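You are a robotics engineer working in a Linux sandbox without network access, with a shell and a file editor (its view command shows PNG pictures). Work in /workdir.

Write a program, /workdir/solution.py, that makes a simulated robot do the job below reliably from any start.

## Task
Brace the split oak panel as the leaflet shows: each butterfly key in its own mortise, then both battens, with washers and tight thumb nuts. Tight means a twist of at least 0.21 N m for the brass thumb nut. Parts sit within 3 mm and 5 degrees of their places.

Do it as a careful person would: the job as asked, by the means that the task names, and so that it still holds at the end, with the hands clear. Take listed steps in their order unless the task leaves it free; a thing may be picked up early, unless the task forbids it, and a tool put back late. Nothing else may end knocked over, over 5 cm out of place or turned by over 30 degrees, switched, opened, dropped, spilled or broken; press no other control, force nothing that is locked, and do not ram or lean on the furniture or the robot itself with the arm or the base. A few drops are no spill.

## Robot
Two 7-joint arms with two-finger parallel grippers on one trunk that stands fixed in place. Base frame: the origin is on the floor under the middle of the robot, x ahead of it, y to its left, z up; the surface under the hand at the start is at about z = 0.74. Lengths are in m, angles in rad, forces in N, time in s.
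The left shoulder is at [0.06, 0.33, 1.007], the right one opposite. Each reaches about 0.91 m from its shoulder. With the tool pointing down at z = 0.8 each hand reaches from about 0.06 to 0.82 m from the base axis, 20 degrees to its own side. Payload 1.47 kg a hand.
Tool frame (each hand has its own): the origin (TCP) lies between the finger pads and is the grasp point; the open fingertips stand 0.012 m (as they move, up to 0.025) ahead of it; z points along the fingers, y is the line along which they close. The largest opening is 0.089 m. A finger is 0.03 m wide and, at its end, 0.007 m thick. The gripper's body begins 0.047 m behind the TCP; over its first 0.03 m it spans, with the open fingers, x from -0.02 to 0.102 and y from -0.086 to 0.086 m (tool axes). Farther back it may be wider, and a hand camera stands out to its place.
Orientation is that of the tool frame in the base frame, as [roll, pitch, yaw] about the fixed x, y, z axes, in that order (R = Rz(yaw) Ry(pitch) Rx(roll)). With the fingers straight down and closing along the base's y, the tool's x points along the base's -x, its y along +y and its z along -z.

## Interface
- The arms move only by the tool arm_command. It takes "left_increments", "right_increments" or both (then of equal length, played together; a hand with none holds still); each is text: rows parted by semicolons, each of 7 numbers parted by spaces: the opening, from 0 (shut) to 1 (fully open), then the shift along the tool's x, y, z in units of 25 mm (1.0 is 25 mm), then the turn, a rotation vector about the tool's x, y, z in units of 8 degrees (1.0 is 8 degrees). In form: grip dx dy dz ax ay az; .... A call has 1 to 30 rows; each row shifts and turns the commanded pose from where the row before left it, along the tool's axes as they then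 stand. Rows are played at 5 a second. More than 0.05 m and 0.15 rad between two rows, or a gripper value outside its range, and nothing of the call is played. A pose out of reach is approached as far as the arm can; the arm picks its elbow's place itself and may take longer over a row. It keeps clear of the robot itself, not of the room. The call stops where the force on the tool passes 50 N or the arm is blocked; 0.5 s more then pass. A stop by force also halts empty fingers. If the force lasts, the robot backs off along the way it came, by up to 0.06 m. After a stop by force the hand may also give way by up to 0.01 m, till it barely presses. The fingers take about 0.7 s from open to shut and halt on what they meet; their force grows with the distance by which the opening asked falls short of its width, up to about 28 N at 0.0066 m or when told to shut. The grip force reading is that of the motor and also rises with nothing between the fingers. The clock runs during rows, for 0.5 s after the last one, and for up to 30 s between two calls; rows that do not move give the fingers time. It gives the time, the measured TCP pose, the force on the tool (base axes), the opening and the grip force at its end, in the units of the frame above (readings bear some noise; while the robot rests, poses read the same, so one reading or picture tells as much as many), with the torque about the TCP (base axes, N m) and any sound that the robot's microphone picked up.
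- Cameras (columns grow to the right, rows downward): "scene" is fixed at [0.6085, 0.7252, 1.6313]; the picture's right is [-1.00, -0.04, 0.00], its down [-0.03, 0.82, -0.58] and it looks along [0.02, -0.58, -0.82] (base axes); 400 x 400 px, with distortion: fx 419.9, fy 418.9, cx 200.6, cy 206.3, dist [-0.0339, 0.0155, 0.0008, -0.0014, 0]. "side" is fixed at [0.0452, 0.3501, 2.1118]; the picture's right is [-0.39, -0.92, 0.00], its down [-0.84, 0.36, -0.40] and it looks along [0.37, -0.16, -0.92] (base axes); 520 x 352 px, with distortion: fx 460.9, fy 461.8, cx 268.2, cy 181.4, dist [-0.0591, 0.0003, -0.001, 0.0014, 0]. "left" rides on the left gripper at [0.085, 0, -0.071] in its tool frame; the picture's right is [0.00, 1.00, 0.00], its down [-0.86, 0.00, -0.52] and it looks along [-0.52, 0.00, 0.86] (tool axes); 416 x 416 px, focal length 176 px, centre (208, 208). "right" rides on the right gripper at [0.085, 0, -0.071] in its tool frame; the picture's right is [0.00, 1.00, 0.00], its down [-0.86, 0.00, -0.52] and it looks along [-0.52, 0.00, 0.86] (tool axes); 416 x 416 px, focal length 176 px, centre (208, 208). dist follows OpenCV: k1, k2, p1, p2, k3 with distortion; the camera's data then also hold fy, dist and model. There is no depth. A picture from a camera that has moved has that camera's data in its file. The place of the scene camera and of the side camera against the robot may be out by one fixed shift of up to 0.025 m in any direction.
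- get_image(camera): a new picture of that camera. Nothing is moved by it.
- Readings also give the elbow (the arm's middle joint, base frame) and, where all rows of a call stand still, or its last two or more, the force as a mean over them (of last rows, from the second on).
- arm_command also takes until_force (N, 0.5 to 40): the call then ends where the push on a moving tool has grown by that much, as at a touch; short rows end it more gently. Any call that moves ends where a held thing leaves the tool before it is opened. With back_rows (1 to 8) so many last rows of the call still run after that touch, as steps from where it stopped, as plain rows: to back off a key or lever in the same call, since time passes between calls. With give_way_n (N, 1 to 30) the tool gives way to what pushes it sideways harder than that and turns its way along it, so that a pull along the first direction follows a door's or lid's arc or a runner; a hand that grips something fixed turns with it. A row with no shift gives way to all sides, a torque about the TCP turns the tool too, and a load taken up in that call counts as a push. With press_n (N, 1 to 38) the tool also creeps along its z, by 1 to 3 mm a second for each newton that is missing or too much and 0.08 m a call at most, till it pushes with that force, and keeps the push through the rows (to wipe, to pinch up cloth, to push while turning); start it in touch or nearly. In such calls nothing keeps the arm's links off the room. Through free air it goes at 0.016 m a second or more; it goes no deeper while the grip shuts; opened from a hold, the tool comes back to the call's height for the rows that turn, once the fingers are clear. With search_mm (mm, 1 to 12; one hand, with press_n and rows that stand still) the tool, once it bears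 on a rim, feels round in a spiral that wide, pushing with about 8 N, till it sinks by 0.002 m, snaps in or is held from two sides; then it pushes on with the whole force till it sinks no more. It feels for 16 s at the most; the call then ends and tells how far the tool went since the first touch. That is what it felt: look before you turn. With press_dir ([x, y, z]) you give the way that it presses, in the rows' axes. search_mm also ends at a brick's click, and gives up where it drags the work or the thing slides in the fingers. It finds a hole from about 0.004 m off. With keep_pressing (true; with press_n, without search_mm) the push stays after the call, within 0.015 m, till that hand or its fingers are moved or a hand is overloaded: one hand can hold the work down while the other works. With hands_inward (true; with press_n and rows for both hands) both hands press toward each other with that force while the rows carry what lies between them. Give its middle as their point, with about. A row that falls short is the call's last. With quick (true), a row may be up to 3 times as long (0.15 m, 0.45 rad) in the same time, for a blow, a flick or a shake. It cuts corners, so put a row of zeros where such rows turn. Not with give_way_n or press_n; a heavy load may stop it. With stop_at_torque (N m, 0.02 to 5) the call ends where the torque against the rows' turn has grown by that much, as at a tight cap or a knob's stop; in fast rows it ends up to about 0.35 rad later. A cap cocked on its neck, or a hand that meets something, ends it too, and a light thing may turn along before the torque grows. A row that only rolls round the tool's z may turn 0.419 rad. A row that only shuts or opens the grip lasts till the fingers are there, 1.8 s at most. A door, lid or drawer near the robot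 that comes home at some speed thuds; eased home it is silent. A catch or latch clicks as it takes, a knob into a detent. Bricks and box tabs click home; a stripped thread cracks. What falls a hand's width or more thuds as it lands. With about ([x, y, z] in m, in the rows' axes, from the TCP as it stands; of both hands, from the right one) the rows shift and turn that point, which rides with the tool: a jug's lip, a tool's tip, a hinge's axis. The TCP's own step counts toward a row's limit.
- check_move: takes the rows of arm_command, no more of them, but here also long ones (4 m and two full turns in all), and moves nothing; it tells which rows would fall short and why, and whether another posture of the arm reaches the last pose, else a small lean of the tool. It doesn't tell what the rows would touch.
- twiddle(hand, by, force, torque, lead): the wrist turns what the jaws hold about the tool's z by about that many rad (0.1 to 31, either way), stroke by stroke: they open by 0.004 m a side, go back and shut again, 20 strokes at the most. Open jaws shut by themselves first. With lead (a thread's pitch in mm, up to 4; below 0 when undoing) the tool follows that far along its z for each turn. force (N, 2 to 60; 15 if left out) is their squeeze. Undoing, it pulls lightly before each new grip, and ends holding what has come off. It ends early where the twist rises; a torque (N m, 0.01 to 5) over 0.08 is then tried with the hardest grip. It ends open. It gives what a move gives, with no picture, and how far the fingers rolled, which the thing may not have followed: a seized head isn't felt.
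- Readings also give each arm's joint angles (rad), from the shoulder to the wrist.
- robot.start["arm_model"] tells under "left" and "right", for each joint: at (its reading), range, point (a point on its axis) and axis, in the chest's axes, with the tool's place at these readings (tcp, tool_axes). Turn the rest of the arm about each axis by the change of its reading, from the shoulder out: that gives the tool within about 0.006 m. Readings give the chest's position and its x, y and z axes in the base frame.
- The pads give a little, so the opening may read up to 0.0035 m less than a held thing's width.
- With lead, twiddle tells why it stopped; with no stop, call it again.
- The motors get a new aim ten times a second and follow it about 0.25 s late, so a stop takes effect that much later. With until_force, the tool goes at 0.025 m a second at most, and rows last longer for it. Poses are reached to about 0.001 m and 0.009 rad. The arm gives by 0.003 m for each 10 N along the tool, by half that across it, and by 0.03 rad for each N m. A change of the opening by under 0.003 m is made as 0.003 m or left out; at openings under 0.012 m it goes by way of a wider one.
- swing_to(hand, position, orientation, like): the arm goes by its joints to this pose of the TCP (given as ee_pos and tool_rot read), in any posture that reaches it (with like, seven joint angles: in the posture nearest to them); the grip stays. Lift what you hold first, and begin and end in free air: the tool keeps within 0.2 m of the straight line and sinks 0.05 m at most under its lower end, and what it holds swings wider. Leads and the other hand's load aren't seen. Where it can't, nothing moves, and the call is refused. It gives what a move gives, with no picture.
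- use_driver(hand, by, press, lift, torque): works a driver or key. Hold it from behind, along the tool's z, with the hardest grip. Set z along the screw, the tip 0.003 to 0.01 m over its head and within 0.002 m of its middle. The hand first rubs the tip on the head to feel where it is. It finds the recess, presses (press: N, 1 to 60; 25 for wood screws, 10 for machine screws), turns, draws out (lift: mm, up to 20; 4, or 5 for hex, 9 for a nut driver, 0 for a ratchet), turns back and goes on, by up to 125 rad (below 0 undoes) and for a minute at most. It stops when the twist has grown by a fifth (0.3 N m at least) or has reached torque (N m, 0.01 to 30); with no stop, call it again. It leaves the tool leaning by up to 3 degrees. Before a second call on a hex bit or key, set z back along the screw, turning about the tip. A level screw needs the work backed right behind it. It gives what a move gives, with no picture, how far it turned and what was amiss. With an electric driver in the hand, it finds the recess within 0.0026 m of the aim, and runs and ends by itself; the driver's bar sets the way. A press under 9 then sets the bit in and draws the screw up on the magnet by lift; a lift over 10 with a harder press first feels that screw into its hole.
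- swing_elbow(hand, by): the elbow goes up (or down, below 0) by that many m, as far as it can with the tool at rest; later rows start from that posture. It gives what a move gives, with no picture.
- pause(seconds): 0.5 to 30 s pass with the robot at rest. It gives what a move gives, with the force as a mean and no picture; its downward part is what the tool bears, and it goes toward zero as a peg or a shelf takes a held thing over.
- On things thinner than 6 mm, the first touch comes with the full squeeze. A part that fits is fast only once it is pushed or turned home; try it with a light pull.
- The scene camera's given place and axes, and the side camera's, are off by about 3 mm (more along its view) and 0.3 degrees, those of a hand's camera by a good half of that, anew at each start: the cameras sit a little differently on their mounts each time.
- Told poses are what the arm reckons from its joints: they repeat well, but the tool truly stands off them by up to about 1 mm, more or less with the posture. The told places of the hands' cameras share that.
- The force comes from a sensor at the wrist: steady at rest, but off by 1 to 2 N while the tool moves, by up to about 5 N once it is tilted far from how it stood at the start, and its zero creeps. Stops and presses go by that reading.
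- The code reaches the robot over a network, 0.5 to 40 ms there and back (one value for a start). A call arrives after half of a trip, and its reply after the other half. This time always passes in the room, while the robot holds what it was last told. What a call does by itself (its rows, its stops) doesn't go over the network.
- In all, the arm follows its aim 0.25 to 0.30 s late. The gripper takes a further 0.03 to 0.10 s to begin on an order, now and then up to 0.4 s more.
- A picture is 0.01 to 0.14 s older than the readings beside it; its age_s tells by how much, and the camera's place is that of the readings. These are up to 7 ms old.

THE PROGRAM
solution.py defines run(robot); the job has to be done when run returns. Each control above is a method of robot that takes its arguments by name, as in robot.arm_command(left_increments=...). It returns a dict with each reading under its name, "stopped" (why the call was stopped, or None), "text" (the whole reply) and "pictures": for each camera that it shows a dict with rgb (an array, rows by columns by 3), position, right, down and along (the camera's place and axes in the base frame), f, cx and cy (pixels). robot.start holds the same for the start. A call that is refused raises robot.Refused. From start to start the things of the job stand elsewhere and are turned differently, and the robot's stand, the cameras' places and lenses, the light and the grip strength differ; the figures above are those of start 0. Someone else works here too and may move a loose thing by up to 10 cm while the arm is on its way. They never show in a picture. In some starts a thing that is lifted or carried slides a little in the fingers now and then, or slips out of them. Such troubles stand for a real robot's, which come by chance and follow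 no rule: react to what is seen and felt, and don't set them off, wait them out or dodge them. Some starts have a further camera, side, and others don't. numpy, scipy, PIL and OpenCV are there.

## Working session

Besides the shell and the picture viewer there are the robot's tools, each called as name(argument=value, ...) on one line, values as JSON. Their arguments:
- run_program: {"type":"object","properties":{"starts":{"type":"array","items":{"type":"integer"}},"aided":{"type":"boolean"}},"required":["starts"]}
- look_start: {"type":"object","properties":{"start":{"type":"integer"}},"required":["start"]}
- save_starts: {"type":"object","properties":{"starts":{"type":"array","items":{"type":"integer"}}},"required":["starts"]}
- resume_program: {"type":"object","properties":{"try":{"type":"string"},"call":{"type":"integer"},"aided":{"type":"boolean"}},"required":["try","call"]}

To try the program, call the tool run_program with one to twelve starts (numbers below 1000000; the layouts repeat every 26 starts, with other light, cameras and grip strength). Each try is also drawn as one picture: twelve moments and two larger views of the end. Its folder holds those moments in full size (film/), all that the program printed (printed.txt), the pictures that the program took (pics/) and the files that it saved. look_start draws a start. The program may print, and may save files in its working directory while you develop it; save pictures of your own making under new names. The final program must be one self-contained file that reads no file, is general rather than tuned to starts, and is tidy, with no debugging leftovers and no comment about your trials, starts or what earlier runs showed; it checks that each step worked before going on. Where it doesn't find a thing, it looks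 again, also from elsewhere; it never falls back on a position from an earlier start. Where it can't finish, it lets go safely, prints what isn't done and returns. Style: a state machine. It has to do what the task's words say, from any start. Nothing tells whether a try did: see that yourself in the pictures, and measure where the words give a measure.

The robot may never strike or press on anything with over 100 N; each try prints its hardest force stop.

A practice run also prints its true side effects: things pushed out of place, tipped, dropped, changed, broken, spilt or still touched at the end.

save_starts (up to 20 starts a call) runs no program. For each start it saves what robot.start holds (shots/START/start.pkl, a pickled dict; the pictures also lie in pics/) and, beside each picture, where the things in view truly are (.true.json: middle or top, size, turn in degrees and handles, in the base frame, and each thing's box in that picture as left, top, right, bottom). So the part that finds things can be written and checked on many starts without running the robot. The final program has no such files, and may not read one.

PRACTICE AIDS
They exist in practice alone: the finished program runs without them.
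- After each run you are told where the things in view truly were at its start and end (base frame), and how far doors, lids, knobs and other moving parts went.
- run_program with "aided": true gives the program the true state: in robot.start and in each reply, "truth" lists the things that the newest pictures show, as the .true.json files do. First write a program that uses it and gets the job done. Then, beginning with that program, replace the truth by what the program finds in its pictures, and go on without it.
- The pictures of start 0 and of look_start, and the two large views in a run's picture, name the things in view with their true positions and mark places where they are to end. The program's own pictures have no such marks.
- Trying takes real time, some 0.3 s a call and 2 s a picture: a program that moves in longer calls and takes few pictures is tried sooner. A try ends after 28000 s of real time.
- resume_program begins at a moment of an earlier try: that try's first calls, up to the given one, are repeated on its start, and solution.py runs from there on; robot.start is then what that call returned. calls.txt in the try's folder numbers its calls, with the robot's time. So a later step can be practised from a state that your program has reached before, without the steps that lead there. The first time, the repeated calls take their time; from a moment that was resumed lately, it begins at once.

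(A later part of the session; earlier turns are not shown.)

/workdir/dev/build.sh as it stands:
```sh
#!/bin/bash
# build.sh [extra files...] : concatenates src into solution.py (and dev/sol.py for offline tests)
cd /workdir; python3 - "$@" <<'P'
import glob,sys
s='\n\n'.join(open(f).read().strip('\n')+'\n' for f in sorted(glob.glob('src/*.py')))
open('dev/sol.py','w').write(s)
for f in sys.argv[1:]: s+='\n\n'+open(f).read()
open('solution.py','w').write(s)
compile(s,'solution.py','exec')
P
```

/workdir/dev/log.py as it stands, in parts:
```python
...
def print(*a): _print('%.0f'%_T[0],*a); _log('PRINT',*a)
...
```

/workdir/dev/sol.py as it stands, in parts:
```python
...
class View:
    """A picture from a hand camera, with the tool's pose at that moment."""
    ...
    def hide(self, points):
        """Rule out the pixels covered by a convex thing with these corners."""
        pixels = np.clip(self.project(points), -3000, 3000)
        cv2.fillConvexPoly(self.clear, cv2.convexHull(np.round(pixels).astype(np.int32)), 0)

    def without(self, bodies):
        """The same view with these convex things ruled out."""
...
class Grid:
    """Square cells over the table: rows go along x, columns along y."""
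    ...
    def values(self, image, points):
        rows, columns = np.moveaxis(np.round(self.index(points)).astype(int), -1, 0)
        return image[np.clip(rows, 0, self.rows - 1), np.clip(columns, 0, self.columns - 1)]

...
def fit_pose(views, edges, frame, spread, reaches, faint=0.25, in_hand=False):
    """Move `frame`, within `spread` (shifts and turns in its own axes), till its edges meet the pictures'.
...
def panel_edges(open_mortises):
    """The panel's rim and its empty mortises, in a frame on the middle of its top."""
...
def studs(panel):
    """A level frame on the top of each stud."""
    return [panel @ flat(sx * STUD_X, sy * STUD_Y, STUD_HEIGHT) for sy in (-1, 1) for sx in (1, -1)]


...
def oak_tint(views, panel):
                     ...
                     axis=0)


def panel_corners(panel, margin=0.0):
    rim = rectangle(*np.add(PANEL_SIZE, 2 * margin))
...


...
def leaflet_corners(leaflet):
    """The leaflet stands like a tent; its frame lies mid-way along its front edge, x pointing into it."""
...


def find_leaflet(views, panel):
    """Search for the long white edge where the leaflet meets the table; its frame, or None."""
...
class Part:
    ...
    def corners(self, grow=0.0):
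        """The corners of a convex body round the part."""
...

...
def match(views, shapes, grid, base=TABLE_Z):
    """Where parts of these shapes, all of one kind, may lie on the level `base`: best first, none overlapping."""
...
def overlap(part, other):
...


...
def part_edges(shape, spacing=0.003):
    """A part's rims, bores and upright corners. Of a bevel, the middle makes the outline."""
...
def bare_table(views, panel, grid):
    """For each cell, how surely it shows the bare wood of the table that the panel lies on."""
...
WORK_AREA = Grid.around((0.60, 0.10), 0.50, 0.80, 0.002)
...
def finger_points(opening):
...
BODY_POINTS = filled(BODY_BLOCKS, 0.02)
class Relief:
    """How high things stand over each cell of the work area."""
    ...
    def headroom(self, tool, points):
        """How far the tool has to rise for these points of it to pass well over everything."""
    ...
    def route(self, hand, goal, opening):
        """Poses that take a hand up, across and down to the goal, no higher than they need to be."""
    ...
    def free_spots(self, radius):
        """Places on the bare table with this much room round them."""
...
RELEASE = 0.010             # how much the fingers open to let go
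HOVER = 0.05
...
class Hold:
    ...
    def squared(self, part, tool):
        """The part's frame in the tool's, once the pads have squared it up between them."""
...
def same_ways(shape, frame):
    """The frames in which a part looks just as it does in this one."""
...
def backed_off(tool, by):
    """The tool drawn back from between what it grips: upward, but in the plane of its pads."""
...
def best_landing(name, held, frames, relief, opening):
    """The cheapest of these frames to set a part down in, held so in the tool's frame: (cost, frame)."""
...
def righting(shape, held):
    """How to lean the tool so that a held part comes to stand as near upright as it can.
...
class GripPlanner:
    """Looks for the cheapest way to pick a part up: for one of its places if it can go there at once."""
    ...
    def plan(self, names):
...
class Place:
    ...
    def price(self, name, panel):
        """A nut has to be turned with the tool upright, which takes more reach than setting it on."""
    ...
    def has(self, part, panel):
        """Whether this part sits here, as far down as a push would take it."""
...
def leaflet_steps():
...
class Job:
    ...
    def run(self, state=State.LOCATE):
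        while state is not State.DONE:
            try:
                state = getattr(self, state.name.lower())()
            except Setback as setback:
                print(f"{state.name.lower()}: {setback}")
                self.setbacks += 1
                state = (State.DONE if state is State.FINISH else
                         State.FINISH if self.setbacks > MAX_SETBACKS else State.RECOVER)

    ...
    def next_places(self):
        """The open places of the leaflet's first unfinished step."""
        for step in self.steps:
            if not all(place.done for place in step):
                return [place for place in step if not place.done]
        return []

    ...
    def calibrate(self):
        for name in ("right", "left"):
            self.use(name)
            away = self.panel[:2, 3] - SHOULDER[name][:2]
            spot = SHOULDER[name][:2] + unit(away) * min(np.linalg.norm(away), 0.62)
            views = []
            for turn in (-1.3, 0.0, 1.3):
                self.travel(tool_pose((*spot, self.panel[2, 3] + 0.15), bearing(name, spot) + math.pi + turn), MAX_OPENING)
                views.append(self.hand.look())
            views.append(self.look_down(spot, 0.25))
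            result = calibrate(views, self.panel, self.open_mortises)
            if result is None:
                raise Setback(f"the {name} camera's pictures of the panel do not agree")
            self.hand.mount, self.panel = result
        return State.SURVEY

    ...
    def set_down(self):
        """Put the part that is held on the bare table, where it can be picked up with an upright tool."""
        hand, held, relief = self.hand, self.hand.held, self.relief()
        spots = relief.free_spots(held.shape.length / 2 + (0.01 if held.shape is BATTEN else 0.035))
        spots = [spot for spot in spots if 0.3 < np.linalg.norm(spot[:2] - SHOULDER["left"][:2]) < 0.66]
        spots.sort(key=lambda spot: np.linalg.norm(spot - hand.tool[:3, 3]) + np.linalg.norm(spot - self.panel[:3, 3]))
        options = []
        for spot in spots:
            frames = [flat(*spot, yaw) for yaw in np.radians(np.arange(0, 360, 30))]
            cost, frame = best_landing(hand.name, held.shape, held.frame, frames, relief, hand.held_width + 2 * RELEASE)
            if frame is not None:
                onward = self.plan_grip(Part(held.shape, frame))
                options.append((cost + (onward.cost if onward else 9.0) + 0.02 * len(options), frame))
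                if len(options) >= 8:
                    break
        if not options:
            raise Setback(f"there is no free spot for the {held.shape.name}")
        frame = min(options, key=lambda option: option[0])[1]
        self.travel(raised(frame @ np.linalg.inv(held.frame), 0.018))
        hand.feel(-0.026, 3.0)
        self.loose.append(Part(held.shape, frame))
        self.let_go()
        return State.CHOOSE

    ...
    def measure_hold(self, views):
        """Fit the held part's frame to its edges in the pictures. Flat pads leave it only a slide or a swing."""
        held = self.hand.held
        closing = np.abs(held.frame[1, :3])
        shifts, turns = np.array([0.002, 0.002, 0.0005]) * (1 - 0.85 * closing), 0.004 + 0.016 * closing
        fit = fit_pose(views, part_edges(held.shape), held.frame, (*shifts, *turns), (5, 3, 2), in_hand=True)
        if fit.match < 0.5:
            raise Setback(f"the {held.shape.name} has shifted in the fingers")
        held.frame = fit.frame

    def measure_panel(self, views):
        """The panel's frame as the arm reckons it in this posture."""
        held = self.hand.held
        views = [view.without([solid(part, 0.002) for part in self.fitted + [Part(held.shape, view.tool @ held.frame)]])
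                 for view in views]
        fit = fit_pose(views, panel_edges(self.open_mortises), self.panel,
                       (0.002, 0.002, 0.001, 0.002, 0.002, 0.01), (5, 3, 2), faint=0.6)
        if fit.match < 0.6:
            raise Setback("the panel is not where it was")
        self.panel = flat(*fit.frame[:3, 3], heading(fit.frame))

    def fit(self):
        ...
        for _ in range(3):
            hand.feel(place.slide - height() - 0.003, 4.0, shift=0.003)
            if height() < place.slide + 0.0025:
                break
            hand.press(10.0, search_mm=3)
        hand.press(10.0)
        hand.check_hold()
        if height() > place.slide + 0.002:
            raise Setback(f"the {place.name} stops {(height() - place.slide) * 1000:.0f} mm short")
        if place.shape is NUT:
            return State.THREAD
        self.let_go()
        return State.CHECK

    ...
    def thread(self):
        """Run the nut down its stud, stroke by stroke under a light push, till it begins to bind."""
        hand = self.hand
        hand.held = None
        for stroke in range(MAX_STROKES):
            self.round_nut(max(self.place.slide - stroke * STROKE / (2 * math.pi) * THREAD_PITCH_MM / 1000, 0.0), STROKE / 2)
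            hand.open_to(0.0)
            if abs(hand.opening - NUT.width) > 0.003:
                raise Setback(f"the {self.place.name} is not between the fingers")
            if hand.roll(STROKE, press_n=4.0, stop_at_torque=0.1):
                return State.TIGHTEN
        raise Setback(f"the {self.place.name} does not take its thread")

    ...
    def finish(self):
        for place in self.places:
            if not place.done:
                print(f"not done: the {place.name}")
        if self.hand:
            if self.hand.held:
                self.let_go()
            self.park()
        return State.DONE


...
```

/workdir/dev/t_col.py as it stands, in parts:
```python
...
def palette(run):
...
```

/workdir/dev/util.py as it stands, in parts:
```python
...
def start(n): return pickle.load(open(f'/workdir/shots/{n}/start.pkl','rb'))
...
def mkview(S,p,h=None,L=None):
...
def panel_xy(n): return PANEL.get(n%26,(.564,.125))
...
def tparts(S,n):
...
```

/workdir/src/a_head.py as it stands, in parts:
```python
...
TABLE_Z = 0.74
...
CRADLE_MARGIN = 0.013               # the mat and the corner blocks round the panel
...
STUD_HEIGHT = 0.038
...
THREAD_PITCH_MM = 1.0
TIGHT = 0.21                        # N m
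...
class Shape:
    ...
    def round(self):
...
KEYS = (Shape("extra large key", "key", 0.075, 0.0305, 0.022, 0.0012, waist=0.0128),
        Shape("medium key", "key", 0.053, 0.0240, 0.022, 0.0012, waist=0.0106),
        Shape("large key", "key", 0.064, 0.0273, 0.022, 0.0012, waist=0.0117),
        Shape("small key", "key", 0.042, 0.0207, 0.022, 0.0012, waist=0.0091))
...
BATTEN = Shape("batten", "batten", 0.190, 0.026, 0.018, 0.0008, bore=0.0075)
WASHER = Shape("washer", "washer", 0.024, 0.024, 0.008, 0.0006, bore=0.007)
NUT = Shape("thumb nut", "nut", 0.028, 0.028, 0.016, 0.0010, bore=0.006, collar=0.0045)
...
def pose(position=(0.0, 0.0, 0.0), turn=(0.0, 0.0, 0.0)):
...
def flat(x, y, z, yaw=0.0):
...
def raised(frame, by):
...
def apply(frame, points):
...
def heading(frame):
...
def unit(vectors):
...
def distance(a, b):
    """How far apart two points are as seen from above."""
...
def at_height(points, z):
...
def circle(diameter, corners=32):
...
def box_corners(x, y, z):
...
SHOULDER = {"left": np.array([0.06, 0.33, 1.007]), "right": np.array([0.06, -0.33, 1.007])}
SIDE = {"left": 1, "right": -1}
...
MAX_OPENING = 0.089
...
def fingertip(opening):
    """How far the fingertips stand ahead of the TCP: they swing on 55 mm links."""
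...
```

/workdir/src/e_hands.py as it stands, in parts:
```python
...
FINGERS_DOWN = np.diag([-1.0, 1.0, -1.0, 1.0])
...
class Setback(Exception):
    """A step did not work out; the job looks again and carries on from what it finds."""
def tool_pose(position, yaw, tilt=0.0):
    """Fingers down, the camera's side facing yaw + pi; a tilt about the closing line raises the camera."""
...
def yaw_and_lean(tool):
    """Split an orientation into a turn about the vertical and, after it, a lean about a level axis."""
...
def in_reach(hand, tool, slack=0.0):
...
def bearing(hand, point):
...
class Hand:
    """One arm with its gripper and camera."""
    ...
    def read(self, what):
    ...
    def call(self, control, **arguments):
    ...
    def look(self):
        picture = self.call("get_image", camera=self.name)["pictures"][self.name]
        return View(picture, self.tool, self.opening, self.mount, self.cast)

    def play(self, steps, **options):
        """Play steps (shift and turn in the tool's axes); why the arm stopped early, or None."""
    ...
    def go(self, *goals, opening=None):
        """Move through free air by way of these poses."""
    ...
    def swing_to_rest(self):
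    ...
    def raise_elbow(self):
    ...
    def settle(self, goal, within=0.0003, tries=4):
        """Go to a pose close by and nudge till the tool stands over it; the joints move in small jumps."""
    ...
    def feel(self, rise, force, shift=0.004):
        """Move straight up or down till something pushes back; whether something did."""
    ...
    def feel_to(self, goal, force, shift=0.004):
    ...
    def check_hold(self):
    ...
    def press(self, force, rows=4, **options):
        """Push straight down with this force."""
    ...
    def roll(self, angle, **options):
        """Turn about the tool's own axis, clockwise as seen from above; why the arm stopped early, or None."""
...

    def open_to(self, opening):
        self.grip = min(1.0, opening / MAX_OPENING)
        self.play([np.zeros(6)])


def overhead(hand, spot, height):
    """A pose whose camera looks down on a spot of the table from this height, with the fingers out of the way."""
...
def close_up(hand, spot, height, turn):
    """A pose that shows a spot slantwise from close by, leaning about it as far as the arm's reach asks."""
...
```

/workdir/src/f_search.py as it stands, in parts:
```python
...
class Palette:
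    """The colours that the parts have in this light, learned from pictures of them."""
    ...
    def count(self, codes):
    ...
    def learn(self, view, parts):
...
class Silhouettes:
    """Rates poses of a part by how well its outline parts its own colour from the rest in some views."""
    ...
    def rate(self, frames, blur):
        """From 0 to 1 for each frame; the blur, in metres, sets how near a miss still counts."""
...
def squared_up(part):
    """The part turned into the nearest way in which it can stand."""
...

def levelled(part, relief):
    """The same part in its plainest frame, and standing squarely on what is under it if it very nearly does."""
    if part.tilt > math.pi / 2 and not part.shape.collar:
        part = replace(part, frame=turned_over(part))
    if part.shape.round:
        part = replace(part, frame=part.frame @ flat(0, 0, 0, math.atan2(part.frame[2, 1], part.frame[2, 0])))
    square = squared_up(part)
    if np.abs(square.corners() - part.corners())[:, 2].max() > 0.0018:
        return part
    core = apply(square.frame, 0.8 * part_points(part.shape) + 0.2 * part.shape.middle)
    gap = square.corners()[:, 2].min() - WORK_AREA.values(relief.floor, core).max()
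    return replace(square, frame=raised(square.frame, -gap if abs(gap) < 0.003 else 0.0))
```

```bash
cd /workdir; cat > src/g_job.py <<'P'
# --------------------------------------------------------------------------- the job

class State(Enum):
    LOCATE = auto()         # find the panel and the leaflet
    CALIBRATE = auto()      # measure the panel and the hand cameras against each other
    SURVEY = auto()         # find the loose parts
    CHOOSE = auto()         # settle on the next part and the grip for it
    SEARCH = auto()         # look round for a part that is not where it should be
    INSPECT = auto()        # see from close by whether it lies at a likely spot, and how
    PICK = auto()
    SET_DOWN = auto()       # lay the part where it can be gripped afresh
    FIT = auto()
    THREAD = auto()
    TIGHTEN = auto()
    CHECK = auto()
    RECOVER = auto()
    FINISH = auto()
    DONE = auto()


FAMILIES = ((KEYS, 0.002), ((BATTEN,), 0.003), ((WASHER,), 0.002), ((NUT,), 0.002))     # with the cell to search by
SURVEY_SPOTS = {"left": ((0.15, -0.08), (0.15, 0.10), (0.22, 0.29), (0.04, 0.30), (-0.18, 0.28), (-0.19, 0.0)),
                "right": ((0.21, -0.28), (0.03, -0.29), (-0.18, -0.24))}     # from the panel's middle
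LEAST_MATCH, LEAST_INSPECTED, LEAST_BETWEEN_FINGERS, LEAST_SEATED = 0.45, 0.25, 0.2, 0.4     # scores that count
MAX_SETBACKS, MAX_PICKS, MAX_SEARCH_ROUNDS = 25, 70, 4
STROKE, MAX_STROKES = 4.5, 14
TWIST = 0.27                # N m: what a nut is tightened with
PROOF_TWIST = TIGHT + 0.04  # and what it then has to stand


class Job:
    def __init__(self, robot):
        self.robot = robot
        readings = dict(robot.start)
        self.hands = {name: Hand(robot, name, readings) for name in SIDE}
        self.hand = self.hands["right"]     # the hand at work; the other waits at its side
        self.panel = self.leaflet = self.palette = None
        self.bare = np.zeros((WORK_AREA.rows, WORK_AREA.columns), np.float32)
        self.steps = leaflet_steps()
        self.loose = []                     # the parts that lie about
        self.strangers = []                 # things that look like parts but belong to other work
        self.part = self.grip = self.place = None
        self.sought = self.last_seen = None
        self.leads, self.failed_grips = [], []
        self.setbacks = self.picks = self.search_rounds = self.fit_tries = 0

    def run(self, state=State.LOCATE):
        while state is not State.DONE:
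            try:
                state = getattr(self, state.name.lower())()
            except Setback as setback:
                print(f"{state.name.lower()}: {setback}")
                self.setbacks += 1
                state = (State.DONE if state is State.FINISH else
                         State.FINISH if self.setbacks > MAX_SETBACKS else State.RECOVER)

    # ----------------------------------------------------------------------- what is known

    @property
    def places(self):
        return [place for step in self.steps for place in step]

    @property
    def fitted(self):
        return [Part(place.shape, self.panel @ place.seat) for place in self.places if place.done]

    @property
    def open_mortises(self):
        return [place.shape for place in self.steps[0] if not place.done]

    @property
    def next_places(self):
        """The open places of the leaflet's first unfinished step."""
        for step in self.steps:
            if not all(place.done for place in step):
                return [place for place in step if not place.done]
        return []

    def missing(self, shape):
        return (sum(place.shape is shape and not place.done for place in self.places)
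                - sum(part.shape is shape for part in self.loose))

    def relief(self, but=None):
        parts = [part for part in self.loose if part is not but] + self.fitted
        return Relief(self.panel, self.leaflet, parts, self.bare)

    def table_only(self, view):
        bodies = [panel_corners(self.panel), panel_corners(self.panel, CRADLE_MARGIN)[4:]]
        bodies += [part.corners() for part in self.fitted]
        return view.without(bodies + ([] if self.leaflet is None else [leaflet_corners(self.leaflet)]))

    def silhouettes(self, views, shape):
        """Rates poses of a part in these views, leaving out the known things of its colour."""
        bodies = [part.corners(0.001) for part in self.loose + self.fitted + self.strangers
                  if part.shape.kind == shape.kind]
        if shape is NUT:
            bodies += [apply(stud, box_corners((-0.003, 0.003), (-0.003, 0.003), (0.001, -0.012)))
                       for stud in studs(self.panel)]
        if self.leaflet is not None:
            bodies.append(leaflet_corners(self.leaflet))
        return Silhouettes([view.without(bodies) for view in views], shape, self.palette)

    def shows(self, views, part):
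        return Silhouettes(views, part.shape, self.palette).rate(part.frame[None], 0.002)[0]

    # ----------------------------------------------------------------------- moving about

    def travel(self, goal, opening=None):
        width = self.hand.opening if opening is None else opening
        self.hand.go(*self.relief().route(self.hand, goal, width), opening=opening)
        self.hand.raise_elbow()
        self.hand.check_hold()

    def park(self):
        """Take the hand to its side, and the arm back to its rest posture even if it cannot go straight there."""
        try:
            self.travel(self.hand.rest)
        except Setback:
            if not self.hand.wound_up:
                raise
        self.hand.swing_to_rest()

    def use(self, name):
        """Work with this hand from now on."""
        if self.hand.name != name or self.hand.wound_up:
            self.park()
        self.hand = self.hands[name]

    def use_nearest(self, spot):
        self.use(min(SIDE, key=lambda name: distance(spot, SHOULDER[name]) - 0.06 * (name == self.hand.name)))

    def look_from(self, *tools):
        """Pictures from those of these poses that are in reach once they are raised clear of everything."""
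        relief, gripper = self.relief(), np.vstack([finger_points(MAX_OPENING), BODY_POINTS])
        views = []
        for tool in tools:
            tool = raised(tool, max(relief.headroom(tool, gripper), 0.0))
            if in_reach(self.hand.name, tool, slack=0.01):
                self.travel(tool, MAX_OPENING)
                views.append(self.hand.look())
        return views

    def look_down(self, spot, height):
        return self.look_from(overhead(self.hand.name, spot, height))

    def look_all_round(self, aside):
        views = []
        for name in sorted(SIDE, key=lambda name: name != self.hand.name):
            self.use(name)
            views += self.look_from(*(overhead(name, self.panel[:2, 3] + spot + aside, 0.26)
                                      for spot in SURVEY_SPOTS[name]))
        return views

    # ----------------------------------------------------------------------- getting one's bearings

    def locate(self):
        if self.setbacks == 0:
            views = [View(self.robot.start["pictures"][name], hand.tool, hand.opening)
                     for name, hand in self.hands.items()]
        else:
            views = []
            for name, hand in self.hands.items():
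                hand.swing_to_rest()
                hand.go(overhead(name, (0.45 + 0.05 * (self.setbacks % 3), 0.1 + 0.1 * SIDE[name]), 0.42))
                views.append(hand.look())
                hand.go(hand.rest)
        for hand in self.hands.values():
            hand.swing_to_rest()
        panel = next((panel for panel in map(find_panel, views) if panel is not None), None)
        if panel is None:
            raise Setback("the panel is not to be seen")
        self.panel, self.leaflet = panel, find_leaflet(views, panel)
        return State.CALIBRATE

    def calibrate(self):
        for name in ("right", "left"):
            self.use(name)
            away = self.panel[:2, 3] - SHOULDER[name][:2]
            spot = SHOULDER[name][:2] + unit(away) * min(np.linalg.norm(away), 0.62)
            views = self.look_from(*(tool_pose((*spot, self.panel[2, 3] + 0.15), bearing(name, spot) + math.pi + turn)
                                     for turn in (-1.3, 0.0, 1.3)), overhead(name, spot, 0.25))
            result = calibrate(views, self.panel, self.open_mortises) if len(views) > 2 else None
            if result is None:
                raise Setback(f"the {name} camera's pictures of the panel do not agree")
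            self.hand.mount, self.panel = result
            self.hand.cast = oak_tint(views, self.panel)
        return State.SURVEY

    def survey(self):
        views = self.look_all_round(0.0)
        leaflet = find_leaflet(views, self.panel)
        self.leaflet = self.leaflet if leaflet is None else leaflet
        views = [self.table_only(view) for view in views]
        self.bare = bare_table(views, self.panel, WORK_AREA)
        found = [part for shapes, cell in FAMILIES
                 for part in match(views, shapes, Grid.around(self.panel[:2, 3] + [0.03, 0.0], 0.39, 0.48, cell))]
        for part in sorted(found, key=lambda part: -part.score):
            if part.score < LEAST_MATCH or any(overlap(part, other) for other in self.loose + self.strangers):
                continue
            around = at_height(circle(0.06) + part.position, TABLE_Z)
            on_this_table = not part.shape.round or np.mean(WORK_AREA.values(self.bare, around)) > 0.25
            if on_this_table and self.missing(part.shape) > 0:
                self.loose.append(part)
            elif part.shape.round:
                self.strangers.append(part)
        self.palette = Palette()
        for view in views:
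            self.palette.learn(view, self.loose)
        return State.CHOOSE

    # ----------------------------------------------------------------------- finding a part again

    def search(self):
        """Gather the likeliest spots: first round where the part was last seen, then all over the table."""
        if self.leads:
            return State.INSPECT
        self.search_rounds += 1
        if self.search_rounds > MAX_SEARCH_ROUNDS:
            print(f"the {self.sought.name} is not to be found")
            return State.FINISH
        if self.last_seen is not None and self.search_rounds == 1:
            self.use_nearest(self.last_seen)
            outward = unit(self.last_seen - SHOULDER[self.hand.name][:2])
            views = self.look_from(*(overhead(self.hand.name, self.last_seen + by * outward, 0.28)
                                     for by in (0.0, -0.09)))
            grid = Grid.around(self.last_seen, 0.25, 0.25, 0.003)
        else:
            views = self.look_all_round(circle(0.08, 3)[self.search_rounds % 3] - [0.03, 0.0])
            grid = Grid.around(self.panel[:2, 3], 0.45, 0.58, 0.003)
        if views:
            self.leads = self.silhouettes(views, self.sought).spots(self.relief(), grid)[:3]
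        return State.SEARCH

    def inspect(self):
        spot = self.leads.pop(0)
        self.use_nearest(spot)
        name, height = self.hand.name, 0.16 if self.sought is BATTEN else 0.11
        turns = np.array([-2.2, -0.75, 0.75, 2.2]) * math.copysign(1, -self.hand.turn)
        views = self.look_from(overhead(name, spot, 0.19), *(close_up(name, spot, height, turn) for turn in turns))
        relief, half, found = self.relief(), 0.025 + self.sought.length / 4, []
        for shape in {place.shape for place in self.next_places if len(views) > 1}:
            silhouettes = self.silhouettes(views, shape)
            found += [silhouettes.search(near, relief)
                      for near in silhouettes.spots(relief, Grid.around(spot, half, half, 0.002))[:2]]
        part = max(found, key=lambda part: part.score, default=None)
        if part is None or part.score < LEAST_INSPECTED:
            return State.SEARCH
        self.leads, self.search_rounds = [], 0
        if self.missing(part.shape) <= 0:       # this one has been moved too
            self.loose = [other for other in self.loose if other.shape is not part.shape]
        self.place = next((place for place in self.next_places if place.has(part, self.panel)), None)
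        if self.place is None:
            self.loose.append(part)
        elif part.shape is NUT:
            return State.THREAD
        else:
            self.place.done = True
        return State.CHOOSE

    # ----------------------------------------------------------------------- fetching a part

    def plan_grip(self, part, names=tuple(SIDE)):
        places = [place for place in self.next_places if place.shape is part.shape]
        return GripPlanner(part, self.relief(but=part), places, self.panel, self.failed_grips).plan(names)

    def choose(self):
        if not self.next_places or self.picks >= MAX_PICKS:
            return State.FINISH
        wanted = [place.shape for place in self.next_places]
        self.sought = next((shape for shape in wanted if self.missing(shape) > 0), None)
        if self.sought:
            return State.SEARCH
        options = [(self.plan_grip(part), part) for part in self.loose if part.shape in wanted]
        options = [(grip.cost + 0.3 * (grip.hand != self.hand.name) - 20 * part.inspected, grip, part)
                   for grip, part in options if grip]
        if not options:
            self.part = next(part for part in self.loose if part.shape in wanted)
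            self.take_up()
            raise Setback(f"there is no room to grip the {self.part.shape.name}")
        _, self.grip, self.part = min(options, key=lambda option: option[0])
        return State.PICK

    def take_up(self):
        """From here on the part counts as missing, unless it is seen in its place or laid down again."""
        self.loose.remove(self.part)
        self.last_seen = self.part.position

    def sighting(self, views, part):
        """The part as these views show it on the table near where it was last seen, or None."""
        half = part.shape.length / 2 + 0.025
        grid = Grid.around(part.position, half, half, 0.002 if part.shape is BATTEN else 0.001)
        found = match([self.table_only(view) for view in views], (part.shape,), grid)
        return next((other for other in found
                     if distance(other.position, part.position) < 0.015 and other.score > LEAST_MATCH), None)

    def pick(self):
        self.use(self.grip.hand)
        self.picks += 1
        hand, part, name = self.hand, self.part, self.part.shape.name
        if not part.inspected:
            seen = self.sighting(self.look_down(part.position, 0.19), part)
            part.frame = seen.frame if seen else part.frame
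            self.grip = seen and self.plan_grip(part, (hand.name,))
        grip = self.grip
        if grip:
            self.failed_grips.append(grip.tool)     # till it has worked
            self.travel(backed_off(grip.tool, HOVER), grip.opening)
        self.take_up()
        if not grip or not (part.inspected or self.shows([hand.look()], part) > LEAST_BETWEEN_FINGERS):
            raise Setback(f"the {name} does not lie as it did")
        hand.settle(backed_off(grip.tool, np.ptp(part.corners()[:, 2])), within=0.0006, tries=2)
        if hand.feel_to(grip.tool, 4.0):
            if hand.tool[2, 3] > grip.tool[2, 3] + 0.003:
                raise Setback(f"the fingers met something on their way down round the {name}")
            hand.go(backed_off(hand.tool, 0.001))
        hand.open_to(0.0)
        excess = hand.opening - grip.hold.width
        if excess < -0.004 or hand.opening > grip.opening - 0.003:
            raise Setback(f"the fingers closed to {hand.opening * 1000:.0f} mm, which is not the {name}")
        hand.held, hand.held_width = Part(part.shape, grip.hold.squared(part, hand.tool)), hand.opening
        hand.feel(0.012, 12.0)
        self.failed_grips.pop()
        self.place, self.fit_tries = grip.place if excess < 0.003 else None, 0
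        return State.FIT if self.place else State.SET_DOWN

    def landings(self, lean, spot):
        """The frames that the held part may have on a spot of the table, with the tool leaning so."""
        hand, held = self.hand, self.hand.held
        tool = FINGERS_DOWN @ pose(turn=lean)
        part = replace(held, frame=tool @ held.frame)
        fingers = apply(tool, finger_points(round(hand.held_width + RELEASE, 3)))
        foot = (*part.position, min(part.corners()[:, 2].min(), fingers[:, 2].min() - 0.0005))
        return [flat(*spot, yaw) @ pose(np.negative(foot)) @ part.frame for yaw in np.radians(np.arange(0, 360, 30))]

    def plan_landing(self, lean):
        """The frame to lay the held part down in that best suits the next grip, or None."""
        hand, held, relief = self.hand, self.hand.held, self.relief()
        spots = [spot for room in (0.035, 0.01) for spot in sorted(
            relief.free_spots(held.shape.length / 2 + room),
            key=lambda spot: distance(spot, hand.tool[:3, 3]) + distance(spot, self.panel[:3, 3]))[::2]
            if 0.3 < distance(spot, SHOULDER["left"]) < 0.66]
        options = []
        for spot in spots:
            frames = self.landings(lean, spot)
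            for some in (frames[:4], frames[4:8], frames[8:]):
                cost, frame = best_landing(hand.name, held.frame, some, relief, hand.held_width + RELEASE)
                if frame is not None:
                    onward = self.plan_grip(levelled(lying(Part(held.shape, frame)), relief))
                    options.append((cost + (onward.cost if onward else 20.0) + 0.01 * len(options), frame))
            if len(options) >= 18:
                break
        return min(options, key=lambda option: option[0], default=(0.0, None))[1]

    def set_down(self):
        """Lay the held part on the bare table, as near upright as the tool can lean it."""
        hand, held = self.hand, self.hand.held
        lean = righting(held.shape, held.frame)[1]
        frames = (self.plan_landing(share * lean) for share in (1.0, 0.85, 0.6, 0.0))
        frame = next((frame for frame in frames if frame is not None), None)
        if frame is None:
            raise Setback(f"there is no free spot for the {held.shape.name}")
        self.travel(raised(frame @ np.linalg.inv(held.frame), 0.018))
        hand.feel(-0.026, 3.0)
        part = Part(held.shape, hand.tool @ held.frame)
        self.let_go()
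        if self.part.tilt < 0.01 and part.tilt < 0.05 and self.fit_tries == 0:
            self.loose.append(Part(held.shape, flat(*part.position, TABLE_Z, heading(part.frame))))
        else:
            self.last_seen, self.leads = part.position, [part.position]
        return State.CHOOSE

    def let_go(self):
        hand = self.hand
        hand.held = None
        hand.open_to(hand.opening + RELEASE)
        hand.go(backed_off(hand.tool, 0.035))

    # ----------------------------------------------------------------------- fitting it

    def measure_hold(self, view):
        """Fit the held part's frame to its edges in a picture. Flat pads leave it only a slide or a swing."""
        held = self.hand.held
        closing = np.abs(held.frame[1, :3])
        spread = (*np.array([0.002, 0.002, 0.0005]) * (1 - 0.85 * closing), *(0.004 + 0.016 * closing))
        fits = {slide: fit_pose([view], part_edges(held.shape), held.frame @ flat(0.0, 0.0, -slide), spread,
                                (5, 3, 2), in_hand=True) for slide in (0.0, 0.003, 0.006)}
        fit = fits[max(fits, key=lambda slide: fits[slide].match - 0.08 * (slide > 0))]
        if fit.match < 0.5:
            raise Setback(f"the {held.shape.name} has shifted in the fingers")
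        held.frame = fit.frame

    def measure_panel(self, views):
        """The panel's frame as the arm reckons it in this posture."""
        held = self.hand.held
        views = [view.without([part.corners(0.002) for part in self.fitted + [Part(held.shape, view.tool @ held.frame)]])
                 for view in views]
        fit = fit_pose(views, panel_edges(self.open_mortises), self.panel,
                       (0.002, 0.002, 0.001, 0.002, 0.002, 0.01), (5, 3, 2), faint=0.6)
        if fit.match < 0.6:
            raise Setback("the panel is not where it was")
        self.panel = flat(*fit.frame[:3, 3], heading(fit.frame))

    def fit(self):
        hand, place, held = self.hand, self.place, self.hand.held
        self.fit_tries += 1
        _, frame = best_landing(hand.name, held.frame, same_ways(place.shape, self.panel @ place.seat),
                                self.relief(), hand.held_width + RELEASE)
        if frame is None:
            return State.SET_DOWN
        seat = np.linalg.inv(self.panel) @ frame

        def over_seat(height):
            return raised(self.panel @ seat @ np.linalg.inv(held.frame), height)

        def height():
            return hand.tool[2, 3] - over_seat(0.0)[2, 3]

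        self.travel(over_seat(place.entry + 0.035))
        views = [hand.look()]
        self.measure_hold(views[0])
        hand.go(over_seat(place.entry + 0.012))
        self.measure_panel(views + [hand.look()])
        hand.settle(over_seat(place.entry + 0.003))
        for _ in range(3):
            hand.feel(place.slide - height() - 0.003, 4.0, shift=0.003)
            if height() < place.slide + 0.0025:
                break
            hand.press(10.0, search_mm=3)
        hand.press(10.0)
        hand.check_hold()
        if height() > place.slide + 0.002:
            raise Setback(f"the {place.name} stops {(height() - place.slide) * 1000:.0f} mm short")
        self.last_seen = frame[:2, 3]
        if place.shape is NUT:
            return State.THREAD
        self.let_go()
        return State.CHECK

    def around_nut(self, height, turn):
        """The upright pose that grips a nut this high over its seat, with the wrist turned so far."""
        x, y, z = (self.panel @ self.place.seat)[:3, 3]
        return tool_pose((x, y, z + height + 0.004 + fingertip(NUT.width)),
                         bearing(self.hand.name, (x, y)) + math.pi + turn)

    def regrip_nut(self, height, turn):
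        hand = self.hand
        hand.open_to(NUT.width + RELEASE)
        hand.roll(hand.turn - turn)
        hand.settle(tool_pose(self.around_nut(height, turn)[:3, 3], yaw_and_lean(hand.tool)[0]), within=0.0006, tries=1)
        hand.open_to(0.0)
        if abs(hand.opening - NUT.width) > 0.003:
            raise Setback(f"the {self.place.name} is not between the fingers")

    def thread(self):
        """Run the nut down its stud, stroke by stroke under a light push, till it begins to bind."""
        if not self.hand.held:
            self.use(min(SIDE, key=lambda name: self.place.price(name, self.panel)))
            self.travel(self.around_nut(0.03, STROKE / 2), NUT.width + RELEASE)
        self.hand.held = None
        for stroke in range(MAX_STROKES):
            sunk = stroke * STROKE / (2 * math.pi) * THREAD_PITCH_MM / 1000
            self.regrip_nut(max(self.place.slide - sunk, 0.0), STROKE / 2)
            if self.hand.roll(STROKE, press_n=4.0, stop_at_torque=0.1):
                return State.TIGHTEN
        raise Setback(f"the {self.place.name} does not take its thread")

    def tighten(self):
        hand = self.hand
        for _ in range(4):
            self.regrip_nut(0.0, 0.0)
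            hand.call("twiddle", hand=hand.name, by=3.0, force=25, torque=TWIST, lead=THREAD_PITCH_MM)
            self.regrip_nut(0.0, 0.0)
            if hand.resists(PROOF_TWIST):
                self.let_go()
                return State.CHECK
        raise Setback(f"the {self.place.name} does not get tight")

    def check(self):
        part = Part(self.place.shape, self.panel @ self.place.seat)
        if self.shows([self.hand.look(), *self.look_down(part.position, 0.20)], part) < LEAST_SEATED:
            raise Setback(f"the {self.place.name} is not to be seen in its place")
        self.place.done, self.last_seen = True, None
        return State.CHOOSE

    # ----------------------------------------------------------------------- setbacks and the end

    def recover(self):
        hand = self.hand
        if self.palette is None:
            return State.LOCATE
        if hand.held:
            self.last_seen = Part(hand.held.shape, hand.tool @ hand.held.frame).position
        low = hand.tool[2, 3] < self.panel[2, 3] + STUD_HEIGHT + 0.035
        if hand.holding and not (low and hand.feel(0.045, 20.0)):
            self.use(hand.name)
            return State.FIT if self.place and self.fit_tries < 2 else State.SET_DOWN
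        if low or hand.held:
            self.let_go()
        return State.CHOOSE

    def finish(self):
        for place in self.places:
            if not place.done:
                print(f"not done: the {place.name}")
        if self.hand.holding:
            self.hand.feel(TABLE_Z - self.hand.tool[2, 3], 3.0, shift=0.01)
        if self.panel is not None:
            self.let_go()
            self.park()
        return State.DONE


def run(robot):
    Job(robot).run()
P
python3 - <<'P'
def sub(p,a,b):
    s=open(p).read(); assert s.count(a)==1,(p,a,s.count(a)); open(p,'w').write(s.replace(a,b))
sub('src/e_hands.py','''    def open_to(self''','''    def resists(self, twist):
        """Turn what is gripped slowly clockwise; whether it comes to push back with this twist."""
        return "torque" in (self.play([np.r_[np.zeros(5), 0.02]] * 20, stop_at_torque=twist) or "")

    def open_to(self''')
sub('src/f_search.py','''def levelled(part, relief):''','''def lying(part):
    """The part as it will come to lie once it is let go just over the table."""
    square = squared_up(part)
    return replace(square, frame=raised(square.frame, TABLE_Z - square.corners()[:, 2].min()))


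def levelled(part, relief):''')
P
grep -h "stop_at_torque" runs/015_start10/log.txt | grep STOP | head -2; grep -h "twiddle" runs/015_start10/log.txt | head -4;  dev/build.sh; cat dev/t_plan.py | head -3
```

```text
import sys,time; sys.path.insert(0,'/workdir/dev')
from t_detect import *
import collections
```

```bash
cd /workdir; grep -h "stop_at_torque" runs/015_*/log.txt | grep STOP | head -2 | cut -c1-260; grep -h "twiddle" runs/015_*/log.txt | head -4 | cut -c1-300
cat > dev/t_plan.py <<'P'
import sys,time; sys.path.insert(0,'/workdir/dev')
from t_detect import *
import collections
tot=collections.Counter()
def desc(g,part):
    yaw,lean=S.yaw_and_lean(g.tool); l=lean@g.tool[:3,:3]; h=g.hold.squared(part,g.tool); p=S.apply(h,np.array(g.hold.point))
    ax=(part.frame[:3,:3]@g.hold.axis)@g.tool[:3,:3]
    return f'{g.hand[0]} w{g.hold.width*1000:.0f} t{l[1]:.2f} r{l[0]:.2f} skew{np.arccos(min(ax[1],1)):.2f} u{p[0]*1000:.0f} d{(S.fingertip(g.hold.width)-p[2])*1000:.1f} o{(g.opening-g.hold.width)*1000:.0f} c{g.cost:.2f} {"D" if g.place else "S"}'
if __name__=='__main__':
  for n in map(int,sys.argv[1:]):
    V=survey(n); px,py=panel_xy(n); panel=S.flat(px,py,.77)
    st=start(n); L=S.find_leaflet([mkview(S,st['pictures'][h],h,st) for h in ('left','right')]+V,panel)
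    for v in V: v.hide(S.leaflet_corners(L))
    bare=S.bare_table(V,panel,S.WORK_AREA)
    P=[S.Part(sh,f) for sh,f in tparts(S,n)]; fitted=[]; line=f'{n}:'; t0=time.time()
    for step in S.leaflet_steps():
        while any(not p.done for p in step):
            opts=[]
            for part in P:
                pl=[p for p in step if not p.done and p.shape is part.shape]
                if pl:
                    R=S.Relief(panel,L,[q for q in P if q is not part]+fitted,bare)
                    g=S.GripPlanner(part,R,pl,panel,[]).plan(tuple(S.SIDE)); opts.append((g.cost if g else 99,part,g,pl))
            c,part,g,pl=min(opts,key=lambda o:o[0])
            place=g.place if g and g.place else pl[0]; place.done=True; P.remove(part); fitted.append(S.Part(part.shape,panel@place.seat))
            tot['none' if not g else 'direct' if g.place else 'stage']+=1
            if not g or c>1.9 or (g.place and c>.9): line+=f'\n    {part.shape.name}{np.round(part.position,2)}'+(desc(g,part) if g else 'NONE')
    print(line,'%.0fs'%(time.time()-t0),flush=True)
  print(tot)
P
cd dev; python3 t_plan.py $(seq 0 12) > /tmp/a & python3 t_plan.py $(seq 13 25) > /tmp/b; wait; cat /tmp/a /tmp/b
```

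```text
 638.8 #418     l arm_com {'press_n': 4.0, 'stop_at_torque': 0.1} pos [495.4  89.6 824.6] w 27.1 F [ 0.2 -0.1  0.1] Tz -0.040 yaw 2.943 j7 0.35 STOP stopped in row 6 (left hand): the torque grew by the amount asked; the 
 791.9 #497     l arm_com {'press_n': 4.0, 'stop_at_torque': 0.1} pos [631.2 259.7 825.1] w 26.9 F [ 0.3 -0.1  0.1] Tz -0.110 yaw -2.692 j7 0.55 STOP stopped in row 4 (left hand): the torque grew by the amount asked; the 
 654.6 #423     l twiddle {'by': 3.0, 'force': 25, 'torque': 0.27, 'lead': 1.0} pos [495.7  89.  825.7] w 42.8 F [ 0.1 -0.3  0.2] Tz 0.000 yaw 2.247 j7 -0.31 STOP the twist at the wrist rose to the torque asked for ['fingers rolled: 0.175']
 671.2 #427     l twiddle {'by': 0.5, 'force': 25, 'torque': 0.27, 'lead': 1.0} pos [495.3  89.5 825.6] w 42.1 F [ 0.  -0.3  0.1] Tz 0.010 yaw 1.898 j7 -0.64  ['fingers rolled: 0.506']
 807.0 #501     l twiddle {'by': 3.0, 'force': 25, 'torque': 0.27, 'lead': 1.0} pos [631.5 259.7 825.3] w 41.6 F [ 0.2 -0.2  0.1] Tz 0.000 yaw 2.885 j7 -0.11 STOP the twist at the wrist rose to the torque asked for ['fingers rolled: 0.017']
 823.0 #505     l twiddle {'by': 0.5, 'force': 25, 'torque': 0.27, 'lead': 1.0} pos [631.2 260.  825.3] w 41.6 F [ 0.2 -0.3  0. ] Tz 0.000 yaw 2.378 j7 -0.57  ['fingers rolled: 0.506']
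0: 16s
1: 8s
2: 13s
3:
    washer[0.81 0.49]l w24 t0.30 r0.00 skew0.00 u-7 d1.9 o18 c1.93 S 17s
4:
    thumb nut[0.87 0.28]l w28 t1.00 r0.00 skew0.00 u-7 d2.1 o18 c2.70 S 19s
5: 5s
6: 9s
7: 7s
8:
    small key[ 0.83 -0.17]r w18 t0.50 r-0.00 skew0.25 u0 d6.1 o31 c2.10 S 15s
9:
    medium key[0.88 0.41]l w53 t0.70 r0.00 skew0.25 u-7 d9.6 o15 c2.73 S 14s
10: 12s
11: 8s
12:
    small key[ 0.84 -0.08]r w18 t1.00 r-0.00 skew0.00 u-7 d8.0 o21 c2.20 S
    washer[0.85 0.44]l w24 t1.00 r-0.00 skew0.00 u-12 d3.3 o18 c2.74 S 23s
Counter({'direct': 158, 'stage': 24})
13:
    washer[0.85 0.54]l w24 t0.60 r0.00 skew0.00 u-12 d3.2 o18 c2.23 S
    thumb nut[0.7 0.2]l w28 t0.14 r-0.00 skew0.00 u0 d4.4 o18 c1.01 D 23s
14:
    washer[ 0.73 -0.01]r w24 t0.30 r0.00 skew0.00 u-7 d1.9 o18 c1.99 S 15s
15:
    washer[ 0.82 -0.16]r w24 t0.40 r-0.00 skew0.00 u-13 d3.4 o18 c2.07 S 24s
16:
    washer[ 0.83 -0.16]r w24 t0.50 r0.00 skew0.00 u-13 d3.3 o18 c2.13 S 21s
17: 14s
18: 13s
19:
    washer[0.8  0.39]l w24 t-0.25 r0.00 skew0.00 u7 d2.3 o18 c2.01 S
    thumb nut[0.87 0.47]l w28 t0.60 r-0.00 skew0.00 u-13 d8.0 o18 c1.99 S 26s
20:
    washer[ 0.74 -0.02]r w24 t0.50 r0.00 skew0.00 u-12 d3.3 o18 c2.20 S 16s
21:
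    extra large key[ 0.86 -0.15]r w20 t0.70 r0.00 skew0.00 u-7 d8.0 o28 c2.08 S
    washer[0.7  0.28]l w24 t0.30 r-0.00 skew0.00 u-7 d1.9 o18 c1.98 S
    washer[ 0.79 -0.12]r w24 t0.60 r0.00 skew0.00 u-12 d3.2 o18 c2.31 S 27s
22:
    batten[ 0.79 -0.22]r w26 t-0.14 r0.12 skew0.12 u-0 d5.3 o20 c2.09 S 15s
23: 10s
24:
    washer[ 0.8  -0.16]r w24 t0.30 r0.00 skew0.00 u-7 d1.9 o18 c1.94 S 15s
25: 11s
Counter({'direct': 153, 'stage': 29})
```

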